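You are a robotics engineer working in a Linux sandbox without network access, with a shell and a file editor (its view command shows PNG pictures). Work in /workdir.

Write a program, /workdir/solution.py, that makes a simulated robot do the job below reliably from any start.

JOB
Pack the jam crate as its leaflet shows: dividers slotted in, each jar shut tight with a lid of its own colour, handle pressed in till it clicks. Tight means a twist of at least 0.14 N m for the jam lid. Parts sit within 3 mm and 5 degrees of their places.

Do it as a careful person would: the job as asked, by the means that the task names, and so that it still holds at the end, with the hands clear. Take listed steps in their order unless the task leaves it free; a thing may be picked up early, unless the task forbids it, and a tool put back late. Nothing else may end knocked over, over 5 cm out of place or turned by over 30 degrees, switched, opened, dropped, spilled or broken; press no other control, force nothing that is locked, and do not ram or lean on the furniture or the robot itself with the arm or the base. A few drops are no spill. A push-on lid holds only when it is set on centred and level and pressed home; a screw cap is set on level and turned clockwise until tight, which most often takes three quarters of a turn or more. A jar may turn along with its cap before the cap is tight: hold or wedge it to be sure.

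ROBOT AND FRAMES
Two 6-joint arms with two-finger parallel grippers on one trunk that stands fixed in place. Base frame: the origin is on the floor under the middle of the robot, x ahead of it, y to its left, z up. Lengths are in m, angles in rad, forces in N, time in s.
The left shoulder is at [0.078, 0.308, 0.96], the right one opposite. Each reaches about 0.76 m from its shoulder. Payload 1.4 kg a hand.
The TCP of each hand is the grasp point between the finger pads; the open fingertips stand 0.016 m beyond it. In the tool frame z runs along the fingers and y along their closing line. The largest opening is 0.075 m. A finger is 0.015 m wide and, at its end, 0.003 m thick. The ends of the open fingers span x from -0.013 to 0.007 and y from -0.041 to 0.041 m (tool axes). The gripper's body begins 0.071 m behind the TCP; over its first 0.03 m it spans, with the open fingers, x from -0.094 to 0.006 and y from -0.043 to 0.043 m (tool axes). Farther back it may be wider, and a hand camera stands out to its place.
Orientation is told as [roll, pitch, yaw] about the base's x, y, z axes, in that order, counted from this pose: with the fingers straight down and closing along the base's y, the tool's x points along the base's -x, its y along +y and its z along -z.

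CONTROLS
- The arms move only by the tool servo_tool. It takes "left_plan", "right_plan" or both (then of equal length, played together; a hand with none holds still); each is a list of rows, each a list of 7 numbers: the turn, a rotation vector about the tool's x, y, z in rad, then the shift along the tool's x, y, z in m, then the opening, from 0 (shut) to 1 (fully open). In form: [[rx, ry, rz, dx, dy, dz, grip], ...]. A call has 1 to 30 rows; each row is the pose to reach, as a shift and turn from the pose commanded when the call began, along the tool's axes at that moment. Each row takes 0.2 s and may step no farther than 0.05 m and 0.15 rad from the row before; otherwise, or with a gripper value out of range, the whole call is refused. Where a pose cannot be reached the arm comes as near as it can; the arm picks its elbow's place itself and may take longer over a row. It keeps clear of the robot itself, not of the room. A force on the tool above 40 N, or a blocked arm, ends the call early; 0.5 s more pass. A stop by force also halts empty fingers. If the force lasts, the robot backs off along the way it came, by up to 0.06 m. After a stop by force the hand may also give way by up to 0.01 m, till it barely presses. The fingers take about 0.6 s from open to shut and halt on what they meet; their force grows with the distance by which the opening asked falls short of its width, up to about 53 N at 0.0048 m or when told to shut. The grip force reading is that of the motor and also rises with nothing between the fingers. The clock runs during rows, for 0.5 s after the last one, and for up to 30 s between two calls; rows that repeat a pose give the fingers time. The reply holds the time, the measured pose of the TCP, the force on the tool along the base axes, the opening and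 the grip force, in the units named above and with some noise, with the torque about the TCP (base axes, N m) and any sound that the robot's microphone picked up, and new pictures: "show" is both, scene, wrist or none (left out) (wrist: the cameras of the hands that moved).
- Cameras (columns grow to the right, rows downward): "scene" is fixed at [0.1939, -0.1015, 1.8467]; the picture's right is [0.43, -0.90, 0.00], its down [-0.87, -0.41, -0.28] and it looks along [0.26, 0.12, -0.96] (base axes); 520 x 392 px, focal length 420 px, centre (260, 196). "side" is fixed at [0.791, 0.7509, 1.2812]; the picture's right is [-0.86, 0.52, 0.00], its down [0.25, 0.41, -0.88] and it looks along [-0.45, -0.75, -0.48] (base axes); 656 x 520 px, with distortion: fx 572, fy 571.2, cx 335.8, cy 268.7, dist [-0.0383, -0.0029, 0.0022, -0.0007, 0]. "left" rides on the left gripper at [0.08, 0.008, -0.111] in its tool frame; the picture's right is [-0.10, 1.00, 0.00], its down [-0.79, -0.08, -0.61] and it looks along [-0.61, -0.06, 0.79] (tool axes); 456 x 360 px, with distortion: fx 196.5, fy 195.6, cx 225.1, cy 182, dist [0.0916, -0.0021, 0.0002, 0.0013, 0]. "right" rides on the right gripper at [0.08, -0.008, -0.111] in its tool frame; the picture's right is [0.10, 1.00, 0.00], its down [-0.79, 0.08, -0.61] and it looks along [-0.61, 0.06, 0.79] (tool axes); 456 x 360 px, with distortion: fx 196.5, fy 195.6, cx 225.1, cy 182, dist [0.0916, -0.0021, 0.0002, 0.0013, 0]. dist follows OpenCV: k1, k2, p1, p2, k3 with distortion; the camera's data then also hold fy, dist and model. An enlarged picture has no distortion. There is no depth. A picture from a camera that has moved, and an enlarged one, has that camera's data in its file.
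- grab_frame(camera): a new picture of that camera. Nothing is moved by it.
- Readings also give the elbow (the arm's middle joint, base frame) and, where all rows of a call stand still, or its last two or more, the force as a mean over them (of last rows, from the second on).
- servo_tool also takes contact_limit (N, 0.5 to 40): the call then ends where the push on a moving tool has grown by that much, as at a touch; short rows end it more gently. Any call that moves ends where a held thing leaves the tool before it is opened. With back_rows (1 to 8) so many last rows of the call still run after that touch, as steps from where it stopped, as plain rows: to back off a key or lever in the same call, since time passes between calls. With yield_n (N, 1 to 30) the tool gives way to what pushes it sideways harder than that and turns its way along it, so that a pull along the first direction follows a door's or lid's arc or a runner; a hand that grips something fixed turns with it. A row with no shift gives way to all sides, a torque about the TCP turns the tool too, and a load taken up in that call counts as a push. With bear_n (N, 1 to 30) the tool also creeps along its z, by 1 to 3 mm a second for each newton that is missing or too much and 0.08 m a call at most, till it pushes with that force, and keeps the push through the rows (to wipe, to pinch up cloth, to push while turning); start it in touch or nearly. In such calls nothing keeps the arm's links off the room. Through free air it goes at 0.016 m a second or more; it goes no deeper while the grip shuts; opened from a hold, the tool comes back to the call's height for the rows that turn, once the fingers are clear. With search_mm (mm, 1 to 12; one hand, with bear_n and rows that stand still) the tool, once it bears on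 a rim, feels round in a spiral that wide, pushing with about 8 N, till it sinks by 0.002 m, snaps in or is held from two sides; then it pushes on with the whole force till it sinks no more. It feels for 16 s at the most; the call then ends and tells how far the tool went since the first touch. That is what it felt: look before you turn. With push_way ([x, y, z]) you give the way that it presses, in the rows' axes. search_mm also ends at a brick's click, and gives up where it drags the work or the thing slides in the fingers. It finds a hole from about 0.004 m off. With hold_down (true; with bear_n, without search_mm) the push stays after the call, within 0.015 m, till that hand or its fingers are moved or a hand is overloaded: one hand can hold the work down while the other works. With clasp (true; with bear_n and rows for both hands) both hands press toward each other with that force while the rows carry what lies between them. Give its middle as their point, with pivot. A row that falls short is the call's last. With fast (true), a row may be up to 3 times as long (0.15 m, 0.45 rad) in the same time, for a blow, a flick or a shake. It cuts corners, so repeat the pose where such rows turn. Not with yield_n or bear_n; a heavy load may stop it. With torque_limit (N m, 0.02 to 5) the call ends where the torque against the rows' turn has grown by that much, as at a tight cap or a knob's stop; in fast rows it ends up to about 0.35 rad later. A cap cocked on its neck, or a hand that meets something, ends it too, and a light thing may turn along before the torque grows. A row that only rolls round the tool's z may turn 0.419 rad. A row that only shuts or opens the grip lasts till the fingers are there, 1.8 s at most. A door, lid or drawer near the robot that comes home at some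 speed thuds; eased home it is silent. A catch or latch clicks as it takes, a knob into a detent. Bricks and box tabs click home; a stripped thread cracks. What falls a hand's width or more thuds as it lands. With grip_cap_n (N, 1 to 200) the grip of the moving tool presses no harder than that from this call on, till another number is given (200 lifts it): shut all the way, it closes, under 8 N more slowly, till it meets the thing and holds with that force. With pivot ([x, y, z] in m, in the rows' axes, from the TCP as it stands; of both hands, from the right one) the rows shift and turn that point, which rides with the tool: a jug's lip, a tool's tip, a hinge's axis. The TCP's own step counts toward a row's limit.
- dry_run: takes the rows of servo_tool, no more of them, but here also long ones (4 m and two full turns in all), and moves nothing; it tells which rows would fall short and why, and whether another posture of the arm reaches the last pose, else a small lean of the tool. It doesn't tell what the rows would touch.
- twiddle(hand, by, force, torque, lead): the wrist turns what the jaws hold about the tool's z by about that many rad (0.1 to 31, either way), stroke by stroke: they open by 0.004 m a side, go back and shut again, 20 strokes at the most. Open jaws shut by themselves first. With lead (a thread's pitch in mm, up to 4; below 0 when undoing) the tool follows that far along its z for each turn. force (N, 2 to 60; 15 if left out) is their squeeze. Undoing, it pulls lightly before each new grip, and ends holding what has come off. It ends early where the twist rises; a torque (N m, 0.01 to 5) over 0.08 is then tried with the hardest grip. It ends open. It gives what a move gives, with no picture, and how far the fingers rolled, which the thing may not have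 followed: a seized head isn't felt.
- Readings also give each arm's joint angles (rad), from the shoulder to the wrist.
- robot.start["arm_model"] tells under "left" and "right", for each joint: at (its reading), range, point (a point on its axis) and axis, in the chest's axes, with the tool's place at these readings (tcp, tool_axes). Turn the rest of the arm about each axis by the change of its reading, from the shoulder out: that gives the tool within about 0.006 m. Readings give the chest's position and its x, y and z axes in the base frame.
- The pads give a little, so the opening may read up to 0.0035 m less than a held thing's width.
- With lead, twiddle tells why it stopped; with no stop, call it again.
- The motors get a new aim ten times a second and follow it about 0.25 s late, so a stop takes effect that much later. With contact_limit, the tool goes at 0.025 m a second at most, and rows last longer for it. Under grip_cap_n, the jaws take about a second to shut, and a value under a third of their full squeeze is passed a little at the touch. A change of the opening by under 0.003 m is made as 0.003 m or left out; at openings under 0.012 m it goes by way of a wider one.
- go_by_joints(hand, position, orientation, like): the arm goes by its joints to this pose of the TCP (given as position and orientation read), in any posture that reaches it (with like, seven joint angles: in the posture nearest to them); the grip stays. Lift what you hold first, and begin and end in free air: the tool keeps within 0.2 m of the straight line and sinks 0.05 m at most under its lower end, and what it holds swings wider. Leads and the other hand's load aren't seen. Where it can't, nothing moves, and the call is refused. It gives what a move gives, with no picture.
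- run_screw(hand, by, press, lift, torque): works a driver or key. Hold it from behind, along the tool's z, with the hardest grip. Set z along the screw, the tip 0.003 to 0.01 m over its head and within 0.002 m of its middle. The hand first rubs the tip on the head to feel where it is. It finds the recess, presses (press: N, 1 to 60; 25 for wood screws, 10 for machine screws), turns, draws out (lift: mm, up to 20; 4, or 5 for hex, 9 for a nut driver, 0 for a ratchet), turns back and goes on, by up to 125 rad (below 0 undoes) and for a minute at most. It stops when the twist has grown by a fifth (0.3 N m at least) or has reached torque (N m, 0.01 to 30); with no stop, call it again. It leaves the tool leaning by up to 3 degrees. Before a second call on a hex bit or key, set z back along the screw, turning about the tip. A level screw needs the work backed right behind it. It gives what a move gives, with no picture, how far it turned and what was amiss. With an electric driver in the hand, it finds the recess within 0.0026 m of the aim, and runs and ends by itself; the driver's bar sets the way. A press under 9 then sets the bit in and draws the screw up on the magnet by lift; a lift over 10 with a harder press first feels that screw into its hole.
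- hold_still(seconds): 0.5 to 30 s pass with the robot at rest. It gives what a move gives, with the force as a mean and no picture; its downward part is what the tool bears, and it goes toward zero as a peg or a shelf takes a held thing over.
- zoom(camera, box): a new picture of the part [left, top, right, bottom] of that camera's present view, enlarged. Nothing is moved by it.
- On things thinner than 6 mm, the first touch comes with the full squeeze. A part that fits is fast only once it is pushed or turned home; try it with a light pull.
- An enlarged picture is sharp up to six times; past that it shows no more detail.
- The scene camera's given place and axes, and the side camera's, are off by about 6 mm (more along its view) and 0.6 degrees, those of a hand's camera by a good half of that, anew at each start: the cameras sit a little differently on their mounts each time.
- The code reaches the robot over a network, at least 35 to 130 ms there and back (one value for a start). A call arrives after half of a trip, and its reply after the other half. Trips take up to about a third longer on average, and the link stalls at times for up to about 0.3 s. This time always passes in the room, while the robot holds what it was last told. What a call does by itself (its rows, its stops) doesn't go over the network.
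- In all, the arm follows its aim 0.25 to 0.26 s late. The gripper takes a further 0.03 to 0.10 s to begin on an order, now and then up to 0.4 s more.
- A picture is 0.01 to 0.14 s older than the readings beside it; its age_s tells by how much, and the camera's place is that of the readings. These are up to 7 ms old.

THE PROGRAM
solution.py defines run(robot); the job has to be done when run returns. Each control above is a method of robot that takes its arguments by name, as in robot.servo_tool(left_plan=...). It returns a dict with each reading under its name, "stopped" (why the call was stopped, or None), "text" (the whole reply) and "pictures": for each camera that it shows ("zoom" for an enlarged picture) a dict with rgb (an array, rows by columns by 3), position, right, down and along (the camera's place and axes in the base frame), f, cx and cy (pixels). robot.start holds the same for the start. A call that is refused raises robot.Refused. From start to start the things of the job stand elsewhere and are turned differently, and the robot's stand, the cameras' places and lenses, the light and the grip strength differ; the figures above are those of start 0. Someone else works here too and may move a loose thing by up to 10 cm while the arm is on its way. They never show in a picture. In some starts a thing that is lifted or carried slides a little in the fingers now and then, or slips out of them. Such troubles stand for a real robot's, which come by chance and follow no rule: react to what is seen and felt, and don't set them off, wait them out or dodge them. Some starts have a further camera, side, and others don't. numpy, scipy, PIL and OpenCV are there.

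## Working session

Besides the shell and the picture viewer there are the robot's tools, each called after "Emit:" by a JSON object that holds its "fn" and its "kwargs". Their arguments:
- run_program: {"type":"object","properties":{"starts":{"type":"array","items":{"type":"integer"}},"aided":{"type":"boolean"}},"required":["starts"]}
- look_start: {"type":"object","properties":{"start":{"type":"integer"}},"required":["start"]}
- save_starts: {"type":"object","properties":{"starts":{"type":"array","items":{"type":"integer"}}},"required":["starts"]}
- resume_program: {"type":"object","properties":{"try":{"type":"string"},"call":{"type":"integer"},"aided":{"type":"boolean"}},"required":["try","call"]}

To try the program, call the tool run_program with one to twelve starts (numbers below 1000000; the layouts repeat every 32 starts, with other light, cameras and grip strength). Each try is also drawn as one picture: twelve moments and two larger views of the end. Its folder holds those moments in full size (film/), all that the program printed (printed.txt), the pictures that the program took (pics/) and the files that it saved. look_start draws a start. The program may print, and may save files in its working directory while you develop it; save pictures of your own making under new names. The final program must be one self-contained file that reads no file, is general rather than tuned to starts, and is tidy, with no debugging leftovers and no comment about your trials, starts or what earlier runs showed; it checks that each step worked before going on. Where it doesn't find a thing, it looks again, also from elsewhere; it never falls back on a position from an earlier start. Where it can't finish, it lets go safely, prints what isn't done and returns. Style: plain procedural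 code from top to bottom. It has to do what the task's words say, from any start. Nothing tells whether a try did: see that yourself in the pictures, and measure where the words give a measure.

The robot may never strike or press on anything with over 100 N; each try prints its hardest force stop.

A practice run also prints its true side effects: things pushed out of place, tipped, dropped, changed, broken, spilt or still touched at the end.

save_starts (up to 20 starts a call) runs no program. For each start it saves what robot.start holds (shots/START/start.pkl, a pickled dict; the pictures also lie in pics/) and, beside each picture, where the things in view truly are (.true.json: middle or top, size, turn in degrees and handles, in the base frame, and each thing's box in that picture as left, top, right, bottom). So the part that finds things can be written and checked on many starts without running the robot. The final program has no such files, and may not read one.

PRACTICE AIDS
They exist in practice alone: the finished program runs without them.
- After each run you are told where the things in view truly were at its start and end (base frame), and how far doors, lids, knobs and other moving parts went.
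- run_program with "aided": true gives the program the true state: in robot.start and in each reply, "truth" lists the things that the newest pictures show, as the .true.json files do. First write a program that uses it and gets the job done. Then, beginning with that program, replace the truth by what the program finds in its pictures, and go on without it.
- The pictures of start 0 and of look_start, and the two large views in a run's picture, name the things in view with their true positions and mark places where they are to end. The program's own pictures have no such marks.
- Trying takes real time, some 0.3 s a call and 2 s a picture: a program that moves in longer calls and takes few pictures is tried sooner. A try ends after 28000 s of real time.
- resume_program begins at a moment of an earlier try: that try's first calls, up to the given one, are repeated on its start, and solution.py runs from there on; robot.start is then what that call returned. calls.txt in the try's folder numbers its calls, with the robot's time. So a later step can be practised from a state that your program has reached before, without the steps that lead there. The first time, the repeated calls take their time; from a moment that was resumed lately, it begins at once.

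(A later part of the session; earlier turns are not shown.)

```bash
cd /workdir && cat src/g_look.py src/h_move.py
```

```text
# ---------------------------------------------------------------- looking

GOOD_FIT, SURE_FIT = 0.35, 0.35
GRID = 3 * MM
SPOTS = np.stack(np.meshgrid(np.arange(0.18, 0.76, GRID), np.arange(-0.58, 0.44, GRID), [TABLE_Z], indexing="ij"), -1)[:, :, 0]


def take_view(robot, camera, points):
    """An enlarged picture around points of the base frame, or None where they are out of sight."""
    frame = frames[camera + " camera"]
    lens = frame["lens"]
    size = np.array(lens["rgb"].shape[1::-1], float)
    seen = carry(inverse(place(camera + " camera")), points)
    flat = (seen[:, :2] / np.maximum(seen[:, 2:], 0.02)).clip(-2, 2)
    flat *= 1 + lens.get("dist", [0])[0] * (flat ** 2).sum(1, keepdims=True)
    pixels = (flat * lens["f"] + (lens["cx"], lens["cy"])).clip(0, size)
    if np.ptp(pixels, axis=0).min() < 1:
        return None
    half = size / 2 * np.clip(1.1 * (np.ptp(pixels, axis=0) / size).max(), 1 / 6, 1)
    middle = np.clip((pixels.min(0) + pixels.max(0)) / 2, half, size - half)
    box = np.r_[middle - half, middle + half].round()
    picture = robot.zoom(camera=camera, box=[int(side) for side in box])["pictures"]["zoom"]
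    if camera in HANDS:
        note_tool(camera, camera_pose(picture) @ inverse(frame["mount"]))
    return {"camera": camera + " camera", "image": cv2.GaussianBlur(np.asarray(picture["rgb"], np.float32), (0, 0), 0.7),
            "f": picture["f"], "centre": np.array([picture["cx"], picture["cy"]]) - 0.5}


def model_of(name):
    if name in HANDS:
        return assemble(finger_solids(readings[name + "_grip_width"]))
    return models[name]


def around(camera, name):
    """The models and poses of all but the named thing, as a camera sees them."""
    return [(model_of(other), place(other, camera)) for other in [*models, *HANDS] if other != name]


def fit_view(view, name, least=GOOD_FIT):
    """Fits a thing to a picture and, where the fit is good, takes it in. Returns the fit's quality."""
    model = model_of(name)
    middle, size = model["point"].mean(0), model["point"].std(0).max() * 1.5
    for last in (False, True):
        placed, effect = relative(name, view["camera"])
        sight = middle - inverse(placed)[:3, 3]
        blur = max(0.15 * MM, 0.5 * np.linalg.norm(sight) / view["f"])
        bias = np.diag(np.repeat([blur / size, blur], 3) ** 2)
        bias[3:, 3:] += np.outer(sight, sight) * (0.7 * blur / size) ** 2
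        bias = adjoint(shift(*middle)) @ bias @ adjoint(shift(*middle)).T
        prior = 2 * effect @ covariance @ effect.T + 4 * bias
        twist, information, quality = fit_model(view, model, placed, prior, around(view["camera"], name))
        if quality < least:
            return quality
        final = last or np.linalg.norm(twist[3:]) + size * np.linalg.norm(twist[:3]) < 4 * MM
        damping = np.linalg.inv(np.eye(6) + information @ bias)
        correct(effect, damping @ information, damping @ (information + np.linalg.inv(prior)) @ twist, final)
        if final:
            return quality


def measure(robot, camera, name, least=GOOD_FIT):
    """Looks at a thing where it should be. Returns whether it is there."""
    placed, effect = relative(name, camera + " camera")
    margin = 4 * MM + 2.5 * np.sqrt(np.diag(effect @ covariance @ effect.T)[3:].max())
    points = carry(place(name), model_of(name)["point"])
    view = take_view(robot, camera, np.concatenate([points + margin * way for way in np.r_[np.eye(3), -np.eye(3)]]))
    return view is not None and fit_view(view, name, least) >= least


def colours_at(view, points):
    """The picture's colours at rows of points of the base frame; grey where they are out of the picture."""
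    places = project(view, carry(inverse(place(view["camera"])), points))
    shown = ((places > 0) & (places < view["image"].shape[1::-1])).all(-1, keepdims=True)
    return np.where(shown, sample(view["image"], places), 128.0)


def mat_map(view):
    """For each spot of the table's grid, how much it looks like bare mat (0 to 1)."""
    logs = np.log(cv2.blur(colours_at(view, SPOTS), (2, 2)) + 5)
    blueness = logs[..., 1:] - logs[..., :1]
    bluish = (blueness > (0.05, 0.2)).all(-1)
    usual = np.median(blueness[bluish], axis=0) if bluish.any() else 1.0
    return (2.5 * (blueness / usual).min(-1) - 0.7).clip(0, 1).astype(np.float32)


def on_mat(points, margin):
    low, high = notes["mat"]
    return ((points[..., :2] > low + margin) & (points[..., :2] < high - margin)).all(-1)


def silhouette(model, where, eye):
    """The spots of the table's grid that a model hides from an eye."""
    mask = np.zeros(SPOTS.shape[:2], np.uint8)
    for part in model["solids"]:
        rays = carry(where, part["corners"]) - eye
        cells = (eye + rays * (TABLE_Z - eye[2]) / np.minimum(rays[:, 2:], -0.01) - SPOTS[0, 0])[:, 1::-1] / GRID
        cv2.fillConvexPoly(mask, cv2.convexHull((8 * cells).round().astype(np.int32)), 1, shift=3)
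    return mask


def search(view, model, rests):
    """Poses on the table, best first, at which the model's outline matches a gap in the mat."""
    bare, eye = mat_map(view), place(view["camera"])[:3, 3]
    middle = np.array(bare.shape) // 2
    scores = np.zeros((len(rests), *bare.shape), np.float32)
    for rows, columns in itertools.product(*(np.array_split(np.arange(n), 1 + n // 70) for n in bare.shape)):
        tile = np.ix_(rows, columns)
        for score, rest in zip(scores, rests):
            inside = silhouette(model, shift(*SPOTS[tuple(middle)]) @ rest, eye + SPOTS[tuple(middle)] - SPOTS[tile].mean((0, 1)))
            border = cv2.dilate(inside, np.ones((5, 5))) - inside
            left, top, width, height = cv2.boundingRect(np.r_[np.argwhere(border), [middle]][:, ::-1].astype(np.int32))
            kernel = (border / border.sum() - inside / inside.sum())[top:top + height, left:left + width]
            score[tile] = cv2.filter2D(bare, -1, kernel, anchor=(int(middle[1] - left), int(middle[0] - top)),
                                       borderType=cv2.BORDER_CONSTANT)[tile]
    best = scores.max(0) * on_mat(SPOTS, -5 * MM)
    peaks = np.argwhere((best == cv2.dilate(best, np.ones((13, 13)))) & (best > 0.3))
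    return [shift(*SPOTS[row, column]) @ rests[scores[:, row, column].argmax()]
            for row, column in sorted(peaks, key=lambda peak: -best[tuple(peak)])]


def top_colour(view, where, height):
    """The colour of a lid's top or of the jam in a jar's mouth, and whether it is checked."""
    disc = np.array([np.insert(circle(radius * MM), 2, height, axis=1) for radius in (2, 4, 6, 8, 10)])
    colours = colours_at(view, carry(where, disc)).reshape(-1, 3)
    red, green, blue = np.median(colours, axis=0)
    name = "purple" if red < 1.1 * blue else "orange" if green - blue > 0.2 * (red - blue) else "red"
    return name, colours.std(0).max() > 12


def build_model(name):
    """The rack's model includes the parts that still stand in it, the crate's the dividers that are home."""
    inside = {"rack": {part: RACK_PLACES[part] for part in notes["racked"]}, "crate": notes["slotted"]}.get(name, {})
    return assemble(solids_of(name) + [piece for part, where in inside.items() for piece in moved(solids_of(part), where)])


def rests_of(kind):
    """The poses in which a kind of part is looked for."""
    yaws = {"crate": range(0, 180, 5), "rack": range(-40, 41, 5), "jar": range(0, 90, 15), "lid": [0]}[kind]
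    return [upright((0, 0, 0), yaw * DEG) for yaw in yaws]


def occupied(point):
    """Whether a point lies within the ground plan of a thing that is known."""
    for name, model in models.items():
        local = carry(inverse(place(name)), point)[:2]
        if (local > model["corners"].min(0)[:2]).all() and (local < model["corners"].max(0)[:2]).all():
            return True
    return False


def identify(robot, camera, where, names):
    """Takes a close look at a likely pose, and enters the one of these like things that it shows."""
    kind = names[0].split()[0]
    corners = carry(where, build_model(names[0])["corners"])
    view = take_view(robot, camera, np.r_[corners + 10 * MM, corners - 10 * MM])
    if view is not None and kind in ("jar", "lid"):
        colour, checked = top_colour(view, where, LID_HEIGHT if kind == "lid" else 58 * MM)
        names = [name for name in names if colour in name and (checked or kind == "jar")]
    if view is None or not names:
        return
    name = names[0]
    models[name] = build_model(name)
    set_frame(name, view["camera"], inverse(place(view["camera"])) @ where, np.zeros(6))
    lay_down(name, None, where, spread(0.1, {"jar": 15, "lid": 0}.get(kind, 4), 5, 0.1))
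    if fit_view(view, name, SURE_FIT) < SURE_FIT:
        del models[name]


def find_in_view(robot, camera, names):
    """Looks over as much of the table as a camera sees for those of the things that are not known."""
    view = take_view(robot, camera, SPOTS[::20, ::20].reshape(-1, 3))
    if camera == "scene":
        bare = mat_map(view) > 0.5
        rows, columns = (np.flatnonzero(bare.mean(axis) > 0.08)[[0, -1]] for axis in (1, 0))
        notes.update(bare=bare, mat=SPOTS[rows, columns, :2])
    for kind in dict.fromkeys(name.split()[0] for name in names if name not in models):
        wanted = [name for name in names if name.split()[0] == kind and name not in models]
        to_camera, tries = inverse(place(view["camera"])), len(wanted) + 6
        for where in search(view, build_model(wanted[0]), rests_of(kind)):
            where[:2, 3] = carry(place(view["camera"]) @ to_camera, where[:3, 3])[:2]
            if wanted and tries and not occupied(where[:3, 3]):
                identify(robot, camera, where, wanted)
                wanted, tries = [name for name in wanted if name not in models], tries - 1
# ---------------------------------------------------------------- moving

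FULL_OPENING = 75 * MM
PARKED = {"left": np.array([0.9, 0.1, 0.2, -0.4, 0.0, -0.2]), "right": np.array([-1.05, 0.15, 0.15, -0.4, 0.0, 0.15])}
JOINT_MARGIN = np.array([0.1, 0.1, 0.42, 0.04, 0.1, 0.12])
FINGER_STATIONS = np.array([(16, 3.1, -7.3), (12, 3.8, -10), (8, 4.4, -13), (4, 5.1, -15), (0, 5.7, -18), (-6, 6.7, -22),
                            (-12, 7.7, -26), (-22, 12, -35), (-32, 16, -44), (-44, 21, -68), (-55, 25.4, -94)])
HAND_BALLS = np.array([(x, y, z, radius) for x in (-76, -44, -12) for y, z, radius in
                       ((-28, -76, 18), (0, -76, 18), (28, -76, 18), (-35, -105, 22), (35, -105, 22))]
                      + [(-44, 0, -125, 40), (-44, 0, -166, 45), (-44, 0, -215, 45),
                         (20, 0, -120, 14), (50, 0, -120, 14), (85, 0, -118, 24)]) * MM


def joints_for(hand, tools):
    """The joint readings at which a hand truly takes these poses."""
    over_foot = inverse(frames[hand + " foot"]["pose"]) @ tools @ inverse(frames[hand]["pose"])
    return arm_joints(over_foot) - frames[hand + " joints"]["offsets"]


def tools_at(hand, joints):
    return frames[hand + " foot"]["pose"] @ arm_pose(joints + frames[hand + " joints"]["offsets"]) @ frames[hand]["pose"]


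def slack(hand, tools):
    """By how many rad the tightest joint keeps its margin at these poses; below zero they are out of reach."""
    joints = joints_for(hand, tools)
    room = [np.minimum(angles - JOINT_LOW, JOINT_HIGH - angles) for angles in (joints, joints + frames[hand + " joints"]["offsets"])]
    return (np.minimum(room[0], room[1] + (0, 0, 0, 1, 0, 1)) - JOINT_MARGIN).min(-1)


def held_by(hand):
    return [name for name in models if frames[name]["parent"] == hand]


def hand_balls(opening, load=None):
    """Balls (x, y, z, radius) that make up a hand, with the points of what it carries."""
    fingers = [(x, side * (opening / MM / 2 + y), z, 0) for z, thick, back in FINGER_STATIONS for side in (1, -1)
               for x, y in ((5.5, 0), (5.5, thick), (back / 2, (thick + 3) / 2), (back, 3), (back, 0))]
    carried = np.zeros((0, 3)) if load is None else load[::1 + len(load) // 150]
    return np.r_[np.array(fingers) * MM, HAND_BALLS, np.insert(carried, 3, 0, axis=1)]


def present_balls(hand):
    loads = [carry(place(name, hand), models[name]["point"]) for name in held_by(hand)]
    return hand_balls(readings[hand + "_grip_width"], np.concatenate(loads) if loads else None)


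def clearance(hand, tools, balls, skip=()):
    """For each tool pose, the gap (30 mm at most) to the things, the leaflets behind the mat and the other hand."""
    points, radii = carry(tools, balls[:, :3]), np.broadcast_to(balls[:, 3], (len(tools), len(balls)))
    behind = notes["mat"][1, 0] + 0.25 * (points[..., 2] - TABLE_Z) - points[..., 0] if "mat" in notes else np.inf
    gaps = np.minimum(behind - radii, 30 * MM)
    for name in set(models) - {*skip, *held_by(hand)}:
        local, corners = carry(inverse(place(name)), points), models[name]["corners"]
        near = np.maximum(corners.min(0) - local, local - corners.max(0)).max(-1) - radii < gaps
        for part in models[name]["solids"] if near.any() else ():
            gaps[near] = np.minimum(gaps[near], depth_outside(part, local[near]) - radii[near])
    other = HANDS[hand == "left"]
    for *centre, radius in np.r_[HAND_BALLS, [(-0.005, 0, -0.01, 0.045), (-0.04, 0, -0.04, 0.055)]]:
        apart = np.linalg.norm(points - carry(place(other), np.array(centre)), axis=-1)
        gaps = np.minimum(gaps, apart - radii - radius - 15 * MM)
    return gaps.min(1)


def play(robot, hand, path, **options):
    """Steers through joint readings, row by row, from where the arm stands. Returns why it stopped, if it did."""
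    start, tools = arm_pose(frames[hand + " joints"]["read"]), arm_pose(np.array(path))
    for first in range(0, len(tools), 30):
        steps = to_twist(inverse(start) @ tools[first:first + 30])
        rows = np.insert(steps, 6, min(1.0, notes[hand + " opening"] / FULL_OPENING), axis=1)
        stopped = note(robot.servo_tool(**{hand + "_plan": rows.tolist()}, **options))["stopped"]
        if stopped:
            return stopped
        start = start @ from_twist(steps[-1])
    return None


def stand(robot, hand, rows=1, **options):
    return play(robot, hand, [frames[hand + " joints"]["read"]] * rows, **options)


def set_opening(robot, hand, opening, **options):
    """Moves the fingers and returns how far apart they end."""
    notes[hand + " opening"] = opening
    stand(robot, hand, **options)
    return readings[hand + "_grip_width"]


def line(start, goal, step):
    """Poses from start (left out) to goal, no more than a row apart."""
    twist = to_twist(inverse(start) @ goal)
    count = 1 + int(max(np.linalg.norm(twist[3:]) / step, np.linalg.norm(twist[:3]) / 0.1))
    return start @ from_twist(np.linspace(0, 1, count + 1)[1:, None] * twist)


def glide(robot, hand, goal, step=15 * MM, **options):
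    """Moves the tool straight to a pose."""
    return play(robot, hand, joints_for(hand, line(place(hand), goal, step)), **options)


def misfit(hand, goal, points):
    """The largest level and upright distances of points on the tool from where a tool pose would have them."""
    error = carry(goal, points) - carry(place(hand), points)
    return np.linalg.norm(error[:, :2], axis=1).max(), np.abs(error[:, 2]).max()


def settle(robot, hand, goal, points, level=0.7 * MM, height=2.5 * MM, tries=10):
    """Nudges the sticking joints till points on the tool are where the pose goal() would have them."""
    for attempt in range(tries):
        off, high = misfit(hand, goal(), points)
        if off < level * (1 + attempt / tries) and high < height:
            return True
        now = place(hand)
        glide(robot, hand, now @ from_twist(to_twist(inverse(now) @ goal()) * (1.0 if attempt == 0 else 0.7)))
    return False


def raised(joints, angle):
    """The arm lifted at the shoulder, the wrist keeping the tool's lean as far as it can."""
    return np.minimum(joints + angle * np.array([0, -1, 0, 1, 0, 0]), np.maximum(joints, JOINT_HIGH - JOINT_MARGIN))


def route(hand, goal):
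    """The lowest clear way to these joint readings: up, across and down again."""
    start, balls = frames[hand + " joints"]["read"], present_balls(hand)
    wanted = min(14 * MM, clearance(hand, tools_at(hand, np.array([start, goal])), balls).min() - MM)
    heights = tools_at(hand, np.array([start, goal]))[:, 2, 3]
    for top in heights.min() + np.arange(0, 0.32, 0.02):
        ups = [raised(joints, min(0.9, max(0.0, top - height) / 0.42)) for joints, height in zip((start, goal), heights)]
        legs = [np.linspace(a, b, 2 + int(np.abs(b - a).max() / 0.02)) for a, b in zip((start, *ups), (*ups, goal))]
        path = np.concatenate(legs)
        across = carry(tools_at(hand, legs[1]), balls[:, :3])
        short = np.linalg.norm(across[0] - across[-1], axis=1).max() < 40 * MM
        if (short or (across[..., 2] - balls[:, 3]).min() > TABLE_Z + 50 * MM) and \
                clearance(hand, tools_at(hand, path), balls).min() >= wanted:
            return path
    return None


def travel(robot, hand, goal):
    """Takes the arm to these joint readings along a clear way. Returns whether it got there."""
    path = route(hand, goal)
    if path is None:
        return False
    tools = arm_pose(path)
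    steps = to_twist(np.linalg.inv(tools[:-1]) @ tools[1:])
    pace = 22 * MM if held_by(hand) else 35 * MM
    gone = np.r_[0, np.cumsum(np.maximum(np.linalg.norm(steps[:, 3:], axis=1) / pace, np.linalg.norm(steps[:, :3], axis=1) / 0.125))]
    count = 3 + int(gone[-1])
    marks = np.interp(np.arange(1, count + 2), [0, 2, count - 2, count] if count > 4 else [0, count],
                      [0, 1, gone[-1] - 1, gone[-1]] if count > 4 else [0, gone[-1]])
    return play(robot, hand, np.transpose([np.interp(marks, gone, angles) for angles in path.T])) is None


def park(robot, hand):
    if np.abs(frames[hand + " joints"]["read"] - PARKED[hand]).max() > 0.1:
        travel(robot, hand, PARKED[hand])
```

```bash
cd /workdir && cat src/i_plan.py src/j_handle.py dev/trace.py dev/e7.py
```

```text
# ---------------------------------------------------------------- choosing a hand and a grasp

PAD = np.array([-1, 0, 9]) * MM
TIP_CORNERS = np.array([(5.1, 0, 16), (-7.3, 0, 16)]) * MM
PITCHES = np.arange(0, 46, 5) * DEG
WIDTHS = {"short": 4 * MM, "long": 4 * MM, "jar": 34 * MM, "lid": 39.7 * MM, "handle": 13.8 * MM, "crate": 7 * MM}
LIFTS = {"short": 50 * MM, "long": 50 * MM, "jar": 80 * MM, "lid": 40 * MM, "handle": 40 * MM, "crate": 30 * MM}


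def kind_of(name):
    return name.split()[0]


def pinch(x, y, lowest, yaw, pitch):
    """The tool pose whose pads lie over a point, with the fingertips reaching down to the height lowest."""
    tool = tool_pose((0, 0, 0), yaw, pitch)
    pad = carry(tool, PAD)
    return shift(x - pad[0], y - pad[1], lowest - carry(tool, TIP_CORNERS)[:, 2].min()) @ tool


def grasps_of(name):
    """Tool poses in the frame of an upright part, each with a cost."""
    kind = kind_of(name)
    if kind in ("jar", "lid"):
        lowest = 53.5 * MM if kind == "jar" else 1.5 * MM
        ways = [(0, lowest, yaw * DEG, 0) for yaw in np.arange(0, 360, 7.5)]
    else:
        places = {"short": (-13, 13), "long": (0, -45, 45), "handle": (0, -25, 25)}[kind]
        lowest = BAR_Z - 11 * MM if kind == "handle" else 15 * MM
        ways = [(x * MM, lowest, yaw, abs(x) / 15) for x in places for yaw in (0, np.pi)]
    options = [(pinch(x, 0, lowest, yaw, pitch), cost + ((pitch - 10 * DEG) / (12 * DEG)) ** 2)
               for x, lowest, yaw, cost in ways for pitch in PITCHES]
    return tuple(np.array(column) for column in zip(*options))


def plan_transfer(name, goals, hands=HANDS):
    """The best (cost, hand, grasp, index of the goal) to take a part from where it is to one of these poses."""
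    grasps, costs = grasps_of(name)
    lift, balls = shift(z=LIFTS[kind_of(name)]), hand_balls(WIDTHS[kind_of(name)] + 14 * MM)
    options = []
    for hand, (index, goal) in itertools.product(hands, enumerate(goals)):
        ends = [place(name) @ grasps, goal @ grasps]
        room = np.min([slack(hand, up @ end) for end in ends for up in (np.eye(4), lift)], axis=0)
        strain = costs + 12 * (0.2 - room).clip(0)
        best = [k for k in np.argsort(strain) if room[k] > 0][:60]
        if best:
            gaps = np.min([clearance(hand, end[best], balls, [name]) for end in ends], axis=0)
            options += [(strain[k] + max(0, 7 - gap / MM), hand, grasps[k], index) for k, gap in zip(best, gaps) if gap > MM]
    return min(options, key=lambda option: option[0], default=None)
# ---------------------------------------------------------------- picking up and setting down

def height_over(name, base, home):
    return (place(name, base)[2, 3] - home[2, 3])


def downward(hand):
    """Straight down, along the tool's axes."""
    return (-place(hand)[2, :3]).tolist()


def pick(robot, hand, name, grasp):
    """Takes a part with this grasp and lifts it. Returns whether it hangs in the hand."""
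    kind = kind_of(name)
    notes[hand + " opening"] = WIDTHS[kind] + 18 * MM

    def over(height):
        return shift(z=height) @ place(name) @ grasp

    if not travel(robot, hand, joints_for(hand, over(50 * MM))):
        return False
    if frames[name]["parent"] == "rack":
        measure(robot, hand, "rack")
    if not measure(robot, hand, name):
        return False
    glide(robot, hand, over(22 * MM))
    if not measure(robot, hand, name):
        return False
    settle(robot, hand, lambda: over(20 * MM), PAD[None], level=1.2 * MM, height=4 * MM)
    glide(robot, hand, over(0), 6 * MM)
    settle(robot, hand, lambda: over(0), PAD[None], level=1.0 * MM, height=1.3 * MM, tries=5)
    measure(robot, hand, name)
    say('before close', tw(inverse(over(0)) @ place(hand)))
    width = set_opening(robot, hand, 0)
    say('width', width, readings[hand + '_grasp_force'])
    if not -4 * MM < width - WIDTHS[kind] < 2 * MM:
        return False
    attach(name, hand)
    loosen(name, spread(1, 1.5, 1.2, 0.5))
    measure(robot, hand, name)
    say('in hand', tw(grasp @ place(name, hand)))
    glide(robot, hand, shift(z=25 * MM) @ place(hand), 8 * MM)
    loosen(name, spread(0.7, 0.5, 0.3, 0.3))
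    ok = measure(robot, hand, name)
    say('lifted', tw(grasp @ place(name, hand)))
    return ok


def insert(robot, hand, name, home, entry):
    """Lowers the held part to its home in the crate's frame; entry is how far above that it meets the crate."""
    corners = models[name]["corners"]
    feet = corners[corners[:, 2] < corners[:, 2].min() + MM]

    def over(height):
        return place("crate") @ shift(z=height) @ home @ inverse(place(name, hand))

    def off():
        return tw(inverse(home) @ place(name, "crate"))

    if not travel(robot, hand, joints_for(hand, over(entry + 20 * MM))):
        return False
    loosen(name, spread(0.5, 0.3, 0.3, 0.3))
    for attempt in range(4):
        measure(robot, hand, "crate")
        measure(robot, hand, name)
        glide(robot, hand, over(entry + 5 * MM), 8 * MM)
        measure(robot, hand, "crate")
        ok = settle(robot, hand, lambda: over(entry + 4 * MM), carry(place(name, hand), feet))
        say('settled', ok, off())
        glide(robot, hand, over(entry - 12 * MM), 6 * MM)
        say('entered', off(), readings[hand + '_wrist_force'])
        if height_over(name, "crate", home) > entry - 5 * MM:
            stand(robot, hand, 3, bear_n=8, search_mm=3, push_way=downward(hand))
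            say('searched', off())
        if height_over(name, "crate", home) < entry - 5 * MM:
            glide(robot, hand, shift(z=-height_over(name, "crate", home) - 7 * MM) @ place(hand), 6 * MM)
        say('down', off(), readings[hand + '_wrist_force'])
        loosen("crate", spread(0.05, 0.7, 1, 0.05))
        loosen(name, spread(0.5, 0.3, 0.3, 0.3))
        measure(robot, hand, "crate")
        measure(robot, hand, name)
        say('seen', off())
        if height_over(name, "crate", home) < 2.5 * MM:
            return True
        glide(robot, hand, over(entry + 8 * MM), 8 * MM)
    return False


def let_go(robot, hand, name, parent):
    set_opening(robot, hand, WIDTHS[kind_of(name)] + 12 * MM)
    attach(name, parent)
    loosen(name, spread(1, 1, 1, 1))
    glide(robot, hand, shift(z=35 * MM) @ place(hand), 10 * MM)


def unrack(name):
    notes["racked"].remove(name)
    models["rack"], models[name] = build_model("rack"), build_model(name)
    set_frame(name, "rack", RACK_PLACES[name], np.array([0.7 * DEG, 0.1 * DEG, 0.3 * DEG, 1 * MM, 0.3 * MM, 0.1 * MM]))


def calibrate(robot, hand):
    """Learns where a hand's camera sits from the fingers, and where the hand truly is from the crate."""
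    middle = place("crate")[:3, 3]
    toward = unit((middle - ARM_FOOT[hand][:3, 3]) * (1, 1, 0))
    for index, swing in enumerate((0, 0.7, -0.7)):
        tools = np.array([tool_pose(middle + 0.15 * UP - back * toward, np.arctan2(toward[1], toward[0]) + swing, pitch)
                          for back in (0.05, 0.1, 0.15) for pitch in PITCHES[:7]])
        reachable = tools[slack(hand, tools) > 0]
        if len(reachable) and travel(robot, hand, joints_for(hand, reachable[0])):
            for opening in (30 * MM, FULL_OPENING) if index == 0 else ():
                set_opening(robot, hand, opening)
                measure(robot, hand, hand)
            measure(robot, hand, "crate")
    park(robot, hand)
import pickle, os, time, sys, json
LOG = open('trace.txt', 'w'); NCALL = [0]; FITS = []
np.set_printoptions(precision=1, suppress=True, linewidth=200)
def say(*a):
    print('[%d %.0fs]' % (NCALL[0], readings.get('t', 0)), *a, file=LOG, flush=True)
def tw(T):
    t = to_twist(T); return np.r_[t[:3] / DEG, t[3:] / MM]
class Traced:
    def __init__(s, robot):
        s.robot = robot; s.start = robot.start; s.Refused = robot.Refused
    def __getattr__(s, name):
        f = getattr(s.robot, name)
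        def g(**k):
            r = f(**k); NCALL[0] += 1
            opts = {a: b for a, b in k.items() if not a.endswith('plan')}
            if r.get('truth'): notes['truth'] = {**notes.get('truth', {}), NCALL[0]: r['truth']}
            extra = [l for l in r['text'].splitlines() if not l.startswith(('left', 'right', 'chest', 't:'))] if name != 'zoom' and name != 'grab_frame' else []
            if name != 'zoom' and (opts or extra or r.get('stopped')):
                h = k.get('hand') or ('left' if 'left_plan' in k else 'right')
                say('   call', name, opts, 'F', r.get(h + '_wrist_force'), 'M', r.get(h + '_wrist_torque'), 'w', r.get(h + '_grip_width'), str(r.get('stopped'))[:75], [e[:200] for e in extra if not r.get('stopped') or r['stopped'][:30] not in e])
            return r
        return g
_fit_view, _fit_model = fit_view, fit_model
LAST = {}
def fit_model(view, model, placed, cov, others):
    out = _fit_model(view, model, placed, cov, others)
    LAST.setdefault('first', (placed, cov)); LAST.update(placed=placed @ from_twist(out[0]), others=others, model=model, info=out[1])
    return out
def fit_view(view, name, least=GOOD_FIT):
    LAST.clear(); q = _fit_view(view, name, least)
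    i, cue, w = visible_edges(view, LAST['model'], LAST['placed'], LAST['others'])
    im = cv2.resize(view['image'][:, :, ::-1].clip(0, 255).astype(np.uint8), None, fx=1.5, fy=1.5, interpolation=cv2.INTER_CUBIC)
    for u, c in zip(project(view, carry(LAST['placed'], LAST['model']['point'][i])), cue.any(1)):
        cv2.circle(im, (int(((u[0] + .5) * 1.5 - .5) * 16), int(((u[1] + .5) * 1.5 - .5) * 16)), 14, (0, 255, 0) if c else (255, 0, 255), -1, cv2.LINE_AA, 4)
    cv2.putText(im, '%d %s %.2f' % (NCALL[0], name, q), (4, 18), 0, .6, (0, 255, 255), 2)
    cv2.imwrite('fit%04d.jpg' % NCALL[0], im)
    d = inverse(LAST['first'][0]) @ LAST['placed']
    say('fit', view['camera'][:5], name, 'q %.2f' % q, 'n', len(i), 'moved', tw(d), '' if q >= least else 'REJECTED')
    FITS.append(dict(n=NCALL[0], name=name, camera=view['camera'], q=q, placed=LAST['placed'], info=LAST['info'], first=LAST['first'], f=view['f'], centre=view['centre'],
                     read={h: frames[h + ' joints']['read'] for h in HANDS}, width={h: readings[h + '_grip_width'] for h in HANDS}, parent=frames[name]['parent'],
                     others={o: place(o, view['camera']) for o in [*models, *HANDS] if o != name}, racked=list(notes['racked']), slotted=dict(notes['slotted'])))
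    return q
def checkpoint():
    pickle.dump((frames, list(models), {k: v for k, v in notes.items()}, covariance, NCALL[0]), open('state%04d.pkl' % NCALL[0], 'wb')); say('checkpoint'); pickle.dump(FITS, open('fits.pkl', 'wb'))
def restore(robot, path):
    f, m, n, c, k = pickle.load(open(path, 'rb')); frames.update(f); notes.update(n); covariance[:] = c; NCALL[0] = k
    for name in m: models[name] = build_model(name)
    if 'left_position' in robot.start: note(robot.start)
def snap(robot, camera, points, tag):
    p = take_view(robot, camera, np.array(points))
    if p is not None: cv2.imwrite('snap%04d_%s.jpg' % (NCALL[0], tag), p['image'][:, :, ::-1].clip(0, 255).astype(np.uint8))
JARS=[f"jar {c} {k}" for c in JAMS for k in (1,2)]; LIDS=[f"lid {c} {k}" for c in JAMS for k in (1,2)]
def run(robot):
    robot = Traced(robot); set_up_frames(robot.start)
    for h in HANDS: park(robot,h)
    find_in_view(robot,'scene',['crate','rack',*JARS,*LIDS])
    print(len(models))
    for h in HANDS: calibrate(robot,h)
    checkpoint()
    for name,x in (('short divider 1',-28.5),('short divider 2',28.5),('long divider',0)):
        unrack(name)
        homes=[upright((x*MM,0,FLOOR_Z),a+(np.pi/2 if x else 0)) for a in (0,np.pi)]
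        plan=plan_transfer(name,[place('crate')@g for g in homes])
        if plan is None: print('no plan',name); break
        cost,h,g,k=plan; say('PLAN',name,cost,h,tw(g),k)
        if not pick(robot,h,name,g): print('pick failed',name); break
        ok=insert(robot,h,name,homes[k],36*MM); print(name,ok)
        if not ok: break
        let_go(robot,h,name,'crate'); measure(robot,h,'crate'); measure(robot,h,name); say('left at',tw(inverse(homes[k])@place(name,'crate')))
        notes['slotted'][name]=homes[k]; del models[name]; models['crate']=build_model('crate')
    checkpoint()
    for name in JARS:
        col={'red':1,'orange':0,'purple':-1}[name.split()[1]]*np.sign(place('crate')[1,0]); row=(1 if name[-1]=='1' else -1)*np.sign(place('crate')[0,1])
        homes=[upright((col*57*MM,row*28.7*MM,FLOOR_Z),a*np.pi/2) for a in range(4)]
        plan=plan_transfer(name,[place('crate')@g for g in homes])
        if plan is None: print('no plan',name); continue
        cost,h,g,k=plan; say('PLAN',name,cost,h,tw(g),k)
        park(robot,HANDS[h=='left'])
        if not pick(robot,h,name,g): print('pick failed',name); break
        ok=insert(robot,h,name,homes[k],36*MM); print(name,ok)
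        if not ok: break
        let_go(robot,h,name,'crate'); measure(robot,h,'crate'); measure(robot,h,name); say('left at',tw(inverse(homes[k])@place(name,'crate')))
    checkpoint()
```

View /workdir/start0/pics/000_scene.png

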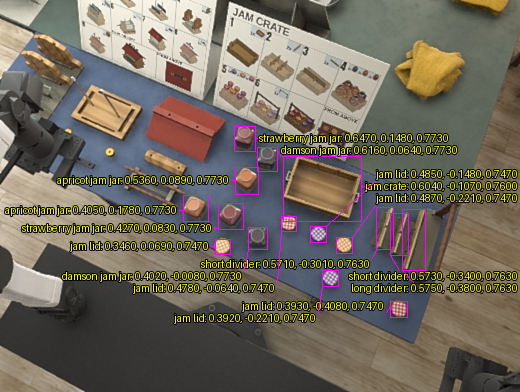

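```bash
cd /workdir && ls && ls v | tail -20 && cat dev/off.py lay.py mont.py && cut -c1-220 runs/011_start9/trace.txt | tail -70
```

```text
build.py
dev
lay.py
mont.py
pics
runs
shots
solution.py
src
start0
t1.py
t10.py
t11.py
t12.py
t13.py
t2.py
t3.py
t4.py
t5.py
t6.py
t7.py
t8.py
t9.py
v
G.pkl
V.pkl
a.png
arm.pkl
b.png
crate.pkl
jar.png
lid.png
mounts.pkl
rack.png
import numpy as np, cv2, json, pickle, glob, os, sys
from scipy.spatial.transform import Rotation as Rot
from scipy.optimize import least_squares
from scipy.ndimage import map_coordinates, gaussian_filter
sys.path.insert(0,'/workdir'); sys.path.insert(0,'/workdir/dev')
from mont import mont
from kin0 import rv,pose,inv,tool,read,DOWN
np.set_printoptions(precision=4,suppress=True,linewidth=170)
def load(f):
    p={k:(np.array(v) if isinstance(v,list) else v) for k,v in json.load(open(f.replace('.png','.json'))).items()}
    p['rgb']=cv2.imread(f)[:,:,::-1].copy(); p['file']=f
    if 'dist' in p:
        K=np.array([[p['f'],0,p['cx']-.5],[0,p['fy'],p['cy']-.5],[0,0,1]]); K2=K.copy(); K2[1,1]=p['f']
        p['rgb']=cv2.undistort(p['rgb'],K,p['dist'].astype(float),None,K2)
    U,_,V=np.linalg.svd(np.stack([p['right'],p['down'],p['along']],1))
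    p['T']=pose(U@V,p['position']); return p
def prj(p,T,X):
    d=(X-T[:3,3])@T[:3,:3]
    return d[...,:2]/d[...,2:]*p['f']+[p['cx']-.5,p['cy']-.5]
def ray(p,T,uv):
    uv=np.atleast_2d(uv); return np.c_[(uv-[p['cx']-.5,p['cy']-.5])/p['f'],np.ones(len(uv))]@T[:3,:3].T
def onz(p,T,uv,z):
    r=ray(p,T,uv); return T[:3,3]+r*((z-T[2,3])/r[:,2])[:,None]
def dpose(x,c=np.zeros(3)):
    R=rv(x[:3]); return pose(R,c-R@c+x[3:6])
def hidden(X,eye,boxes,eps=3e-4):
    h=np.zeros(len(X),bool); d=eye-X; d=np.where(abs(d)<1e-9,1e-9,d)
    for lo,hi in boxes:
        t0=(np.array(lo)+eps-X)/d; t1=(np.array(hi)-eps-X)/d
        a=np.minimum(t0,t1).max(1); b=np.maximum(t0,t1).min(1)
        h|=(a<b)&(b>0)&(a<1)
    return h
def sample(segs,ns):
    X=[];D=[]
    for (a,b),n in zip(segs,ns):
        a=np.array(a,float);b=np.array(b,float); t=(np.arange(n)+1)/(n+1)
        X.append(a+t[:,None]*(b-a)); D.append(np.tile((b-a)/np.linalg.norm(b-a),(n,1)))
    return np.vstack(X),np.vstack(D)
def edges(p,uv,nrm,R,sig=0.8):
    if 'sm' not in p: p['sm']=cv2.GaussianBlur(p['rgb'].astype(np.float32),(0,0),sig)
    s=np.arange(-R-1,R+1.01,0.5); tg=np.c_[-nrm[:,1],nrm[:,0]]
    prof=0
    for o in (-2,-1,0,1,2):
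        q=(uv[:,None]+s[None,:,None]*nrm[:,None]+o*tg[:,None]).astype(np.float32)
        prof=prof+cv2.remap(p['sm'],q[...,0],q[...,1],cv2.INTER_LINEAR,borderMode=cv2.BORDER_REPLICATE)/5
    g=np.linalg.norm(prof[:,2:]-prof[:,:-2],axis=2); s=s[1:-1]
    pk=(g[:,1:-1]>=g[:,:-2])&(g[:,1:-1]>g[:,2:])
    sc=np.where(pk,np.minimum(g[:,1:-1],25)*np.exp(-.5*(s[1:-1]/(R*.6))**2),0)
    k=sc.argmax(1)+1; i=np.arange(len(uv)); a,b,c=g[i,k-1],g[i,k],g[i,k+1]
    off=s[k]+.5*.5*(a-c)/np.minimum(a-2*b+c,-1e-6)
    return off,np.where(sc.max(1)>0,b,0)
def draw(p,uv,s=2,col=(0,255,0),im=None):
    if im is None: im=cv2.resize(p['rgb'][:,:,::-1],None,fx=s,fy=s,interpolation=cv2.INTER_CUBIC)
    for u in uv:
        if np.abs(u).max()<5000: cv2.circle(im,(int(((u[0]+.5)*s-.5)*16),int(((u[1]+.5)*s-.5)*16)),12,col,-1,cv2.LINE_AA,4)
    return im
def grid(f,box,s):
    im=cv2.imread(f)[box[1]:box[3],box[0]:box[2]]; im=cv2.resize(im,None,fx=s,fy=s,interpolation=cv2.INTER_CUBIC)
    return im
def getlog(d): return pickle.load(open(d+'/log.pkl','rb'))
def pics_with_readings(d):
    L=getlog(d); fs=sorted(f for f in glob.glob(d+'/pics/*.png') if not os.path.basename(f).startswith('000'))
    out=[]; last=L['start']; k=0
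    for e in L['log']:
        if 'left_position' in e['reply']: last=e['reply']
        for c in e['reply']['pictures']:
            out.append(dict(file=fs[k],cam=e['args'].get('camera',c),kind=c,read=last,tag=e['tag'],truth=e['reply'].get('truth'),n=e['n'])); k+=1
    return out
def source(*files):
    ns={}
    for f in files: exec(compile(open('/workdir/'+f).read(),f,'exec'),ns)
    return ns
def mkview(p):
    return dict(image=cv2.GaussianBlur(p['rgb'].astype(np.float32),(0,0),0.7),f=p['f'],centre=np.array([p['cx'],p['cy']])-.5,rgb=p['rgb'])
def overlay(S,view,model,C,others=[],s=1,im=None):
    i,cue,w=S['visible_edges'](view,model,C,others)
    uv=S['project'](view,S['carry'](C,model['point'][i])); sg=cue.any(1)
    im=draw(view,uv[sg],s,(0,255,0),im); return draw(view,uv[~sg],s,(255,0,255),im)
import json,sys,glob,numpy as np,cv2
def things(s):
    out={}
    for f in glob.glob(f'shots/{s}/pics/*.true.json'):
        for t in json.load(open(f))['things']:
            out[(t['name'],tuple(t['centre']))]=t
    return list(out.values())
def plot(ts,title,S=520):
    im=np.full((300,500,3),235,np.uint8)
    P=lambda x,y:(int(250-(y+.04)*S),int(290-(x-.2)*S))
    for b in (.3,-.3):
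        for r,c in ((.49,(150,150,150)),(.54,(200,200,200))): cv2.circle(im,P(.06,b),int(r*S),c,1)
    for t in ts:
        x,y,_=t['centre'];a=np.radians(t['yaw']);sx,sy=t['size'][:2]
        col={'str':(40,40,200),'apr':(0,140,255),'dam':(130,40,110)}.get(t['name'][:3],(60,100,140))
        if 'lid' in t['name']: cv2.circle(im,P(x,y),int(.02*S),(0,150,0),-1);continue
        pts=np.array([P(x+np.cos(a)*i*sx/2-np.sin(a)*j*sy/2,y+np.sin(a)*i*sx/2+np.cos(a)*j*sy/2) for i,j in((1,1),(1,-1),(-1,-1),(-1,1))])
        cv2.fillPoly(im,[pts],col)
    cv2.putText(im,title,(5,18),0,.6,(0,0,0),2); return im
if __name__=='__main__':
    from mont import mont
    mont([plot(things(s),str(s)) for s in range(16)],'v/a.png',4,0.9)
import sys, cv2, numpy as np
def mont(files, out, cols=2, scale=1.0, label=True):
    ims=[cv2.imread(f) if isinstance(f,str) else f for f in files]
    h=max(i.shape[0] for i in ims); w=max(i.shape[1] for i in ims)
    rows=(len(ims)+cols-1)//cols
    M=np.zeros((rows*h,cols*w,3),np.uint8)
    for k,i in enumerate(ims):
        r,c=divmod(k,cols); M[r*h:r*h+i.shape[0],c*w:c*w+i.shape[1]]=i
        if label and isinstance(files[k],str):
            cv2.putText(M,'/'.join(files[k].split('/')[-3:]).replace('/pics','').replace('.png',''),(c*w+2,r*h+12),0,0.4,(0,255,255),1)
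    if scale!=1: M=cv2.resize(M,None,fx=scale,fy=scale,interpolation=cv2.INTER_AREA if scale<1 else cv2.INTER_CUBIC)
    cv2.imwrite(out,M)
if __name__=='__main__':
    mont(sys.argv[4:],sys.argv[1],int(sys.argv[2]),float(sys.argv[3]))
[70 82s] fit right short divider 1 q 0.97 n 15 moved [-0.1  0.  -0.1 -0.  -0.1  0.1] 
[70 82s] seen [-0.1 -0.   0.1  1.   0.8 -1. ]
[73 85s] fit right crate q 0.76 n 357 moved [-0.1  0.  -0.  -0.  -0.3  0.9] 
[74 85s] fit right short divider 1 q 0.70 n 63 moved [-0.4 -0.4 -0.3 -0.5  0.3 -0.1] 
[74 85s] left at [-0.4 -0.1 -0.1 -0.3  0.8 -3.1]
[74 85s] PLAN short divider 2 3.1438053958188696 right [  0.  165.    0.  -16.3   0.   31.8] 1
[76 88s] fit right rack q 0.52 n 518 moved [ 0.  -0.2  0.4 -0.7 -0.1 -1.1] 
[77 88s] fit right short divider 2 q 0.77 n 71 moved [ 0.1  0.   0.1 -0.3  0.4  0.4] 
[79 90s] fit right short divider 2 q 0.77 n 70 moved [-0.1  0.1 -0.1  0.  -0.5 -0.1] 
[87 96s] fit right short divider 2 q 0.66 n 70 moved [-0.1  0.1 -0.  -0.1  1.1 -0.1] 
[87 96s] before close [-0.1 -0.1  0.  -0.9 -0.7  0.3]
[88 97s] width 0.0031 58.0
[89 97s] fit right short divider 2 q 0.82 n 28 moved [ 0.1  0.1 -0.1 -0.5 -0.8  0.1] 
[89 97s] in hand [-0.1  0.1 -0.  -0.6 -0.  -0.5]
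[91 99s] fit right short divider 2 q 0.65 n 33 moved [ 0.1  0.1  0.  -0.   0.2  0. ] 
[91 99s] lifted [ 0.   0.2  0.  -0.6  0.1 -0.5]
[93 103s] fit right crate q 0.78 n 451 moved [-0.3  0.1 -0.   1.2 -0.6  0.9] 
[94 103s] fit right short divider 2 q 0.65 n 33 moved [-0.2  0.   0.1  0.1 -0.1 -0.1] 
[96 105s] fit right crate q 0.78 n 436 moved [-0.   0.1  0.   0.2  0.3 -0.6] 
[99 107s] settled True [-0.   0.  -0.2  0.5 -0.6 39.5]
[100 109s] entered [ 0.4 -0.8 -0.2  3.9  1.2 35.4] [1.6, 2.0, 3.8]
[101 109s]    call servo_tool {'bear_n': 8, 'search_mm': 3, 'push_way': [0.27519061439632675, -0.008262197515229436, 0.9613541812674402]} F [1.5, 1.0, 0.0] M [-0.04, -0.02, 0.01] w 0.0031 stopped in row 3 (right hand): i
[101 115s] searched [ 0.3 -4.8 -0.6 17.4  2.7 31. ]
[102 117s] down [ 1.9 -9.  -1.  36.4 10.6 25.3] [-3.9, -2.7, 8.6]
[103 117s] fit right crate q 0.23 n 372 moved [ 0.2 -0.4 -0.   6.6 -1.  -0.9] REJECTED
[104 117s] fit right short divider 2 q 0.72 n 33 moved [-0.1 -0.  -0.1  0.2 -0.  -0.2] 
[104 117s] seen [ 1.9 -9.  -1.  36.9 10.6 25. ]
[106 119s] fit right crate q 0.79 n 422 moved [ 0.2 -0.1 -1.   4.8 -7.3 -0. ] 
[107 119s] fit right short divider 2 q 0.66 n 31 moved [-0.  -0.   0.1  0.2 -0.  -0.2] 
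[109 120s] fit right crate q 0.13 n 401 moved [-0.1  0.2  0.5 -1.2 -0.1 -1.1] REJECTED
[113 124s] settled True [ 0.3 -0.1 -0.1  0.5  0.7 39.1]
[114 126s] entered [ 0.4 -0.7  0.2  3.8  2.3 32.8] [-0.8, 0.2, 0.3]
[115 126s]    call servo_tool {'bear_n': 8, 'search_mm': 3, 'push_way': [0.2738939244046277, -0.010314523241146673, 0.9617045953849549]} F [-2.3, -1.2, 0.3] M [0.0, -0.04, -0.01] w 0.0031 stopped in row 3 (right hand): i
[115 132s] searched [ 1.3 -6.2 -0.2 19.9  5.6 30. ]
[116 134s] down [ 3.2 -9.5 -0.4 35.4 14.5 23.3] [-8.4, -4.6, 8.2]
[117 134s] fit right crate q 0.77 n 388 moved [ -0.2  -0.1  -3.    7.9 -14.9  -1.7] 
[118 134s] fit right short divider 2 q 0.76 n 33 moved [-0.1 -0.3  0.   0.3 -0.  -0.2] 
[118 134s] seen [ 3.3 -9.3  2.6 20.2  7.9 24. ]
[120 136s] fit right crate q 0.76 n 418 moved [ 0.3 -0.1 -0.2  1.6 -2.   1.3] 
[121 136s] fit right short divider 2 q 0.76 n 32 moved [ 0.1 -0.2  0.1  0.3 -0.  -0.2] 
[123 138s] fit right crate q 0.76 n 429 moved [-0.   0.   0.6 -2.2  4.1  1.3] 
[128 143s] settled True [ 0.3 -0.1  0.1  0.3  0.2 39.1]
[129 144s] entered [ 0.1 -0.4 -0.2 -0.4  0.6 30.6] [3.6, 2.1, 0.0]
[130 146s] down [ 0.8 -2.6 -0.5  9.9  4.  25.1] [-0.9, 0.7, 7.3]
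[131 146s] fit right crate q 0.78 n 413 moved [ 2.  -0.3  0.7  1.5 -1.9  0.5] 
[132 146s] fit right short divider 2 q 0.77 n 30 moved [-0.1 -0.3 -0.1  0.2  0.  -0.2] 
[132 146s] seen [ 0.6 -4.6 -1.1  8.4  3.5 24.1]
[134 148s] fit right crate q 0.76 n 424 moved [-1.6 -0.1 -0.7  1.9 -2.3 -1. ] 
[135 148s] fit right short divider 2 q 0.73 n 33 moved [-0.1 -0.2  0.   0.3 -0.  -0.2] 
[137 149s] fit right crate q 0.76 n 426 moved [-0.3  0.1 -0.1  0.7  0.4  0.4] 
[145 156s] settled True [ 0.2 -0.4  0.   0.6  0.3 40.2]
[146 157s] entered [ 0.1 -0.5  0.   2.2  0.4 32.2] [3.2, 1.2, 1.3]
[147 157s]    call servo_tool {'bear_n': 8, 'search_mm': 3, 'push_way': [0.26335904133007415, -0.007498703593757827, 0.9646687435561063]} F [0.2, 0.1, -0.1] M [0.04, -0.04, 0.0] w 0.0031 stopped in row 3 (right hand): it
[147 166s] searched [  2.6 -13.3  -0.9  29.9  10.1  19. ]
[148 168s] down [  2.6 -13.2  -0.6  29.6   9.4  14.9] [0.7, 0.6, 11.1]
[149 168s] fit right crate q 0.78 n 381 moved [ -0.5  -0.   -2.5   6.  -14.6  -2.2] 
[150 168s] fit right short divider 2 q 0.82 n 21 moved [ 0.1 -0.2  0.1  0.1 -0.  -0.1] 
[150 168s] seen [  3.  -12.9   1.9  14.5   4.5  16.7]
[151 170s] checkpoint
[151 170s] PLAN jar red 2 3.555334671987532 right [-58.  140.   15.5  -3.8  -3.8  69.9] 3
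[153 175s] fit right jar red 2 q 0.65 n 171 moved [ 0.4 -0.   0.3 -8.7 -5.4  0.4] 
[155 176s] fit right jar red 2 q 0.66 n 171 moved [ 0.  -0.2  0.1 -1.3 -1.2 -0.1] 
[160 180s] fit right jar red 2 q 0.62 n 178 moved [ 0.  -0.  -0.1 -0.1 -1.2 -0. ] 
[160 180s] before close [ 0.1 -0.  -0.2 -1.1 -0.5  0.7]
[161 182s] width 0.0336 57.9
[162 182s] fit right jar red 2 q 0.60 n 163 moved [-0.2  0.1 -0.2 -0.9  0.4  0.3] 
[162 182s] in hand [-0.   0.1 -0.4 -1.1 -1.1  0.1]
[164 184s] fit right jar red 2 q 0.56 n 163 moved [ 0.   0.   0.  -0.1 -0.1  0.1] 
[164 184s] lifted [ 0.   0.1 -0.4 -1.2 -1.2  0.1]
[164 184s] checkpoint
```

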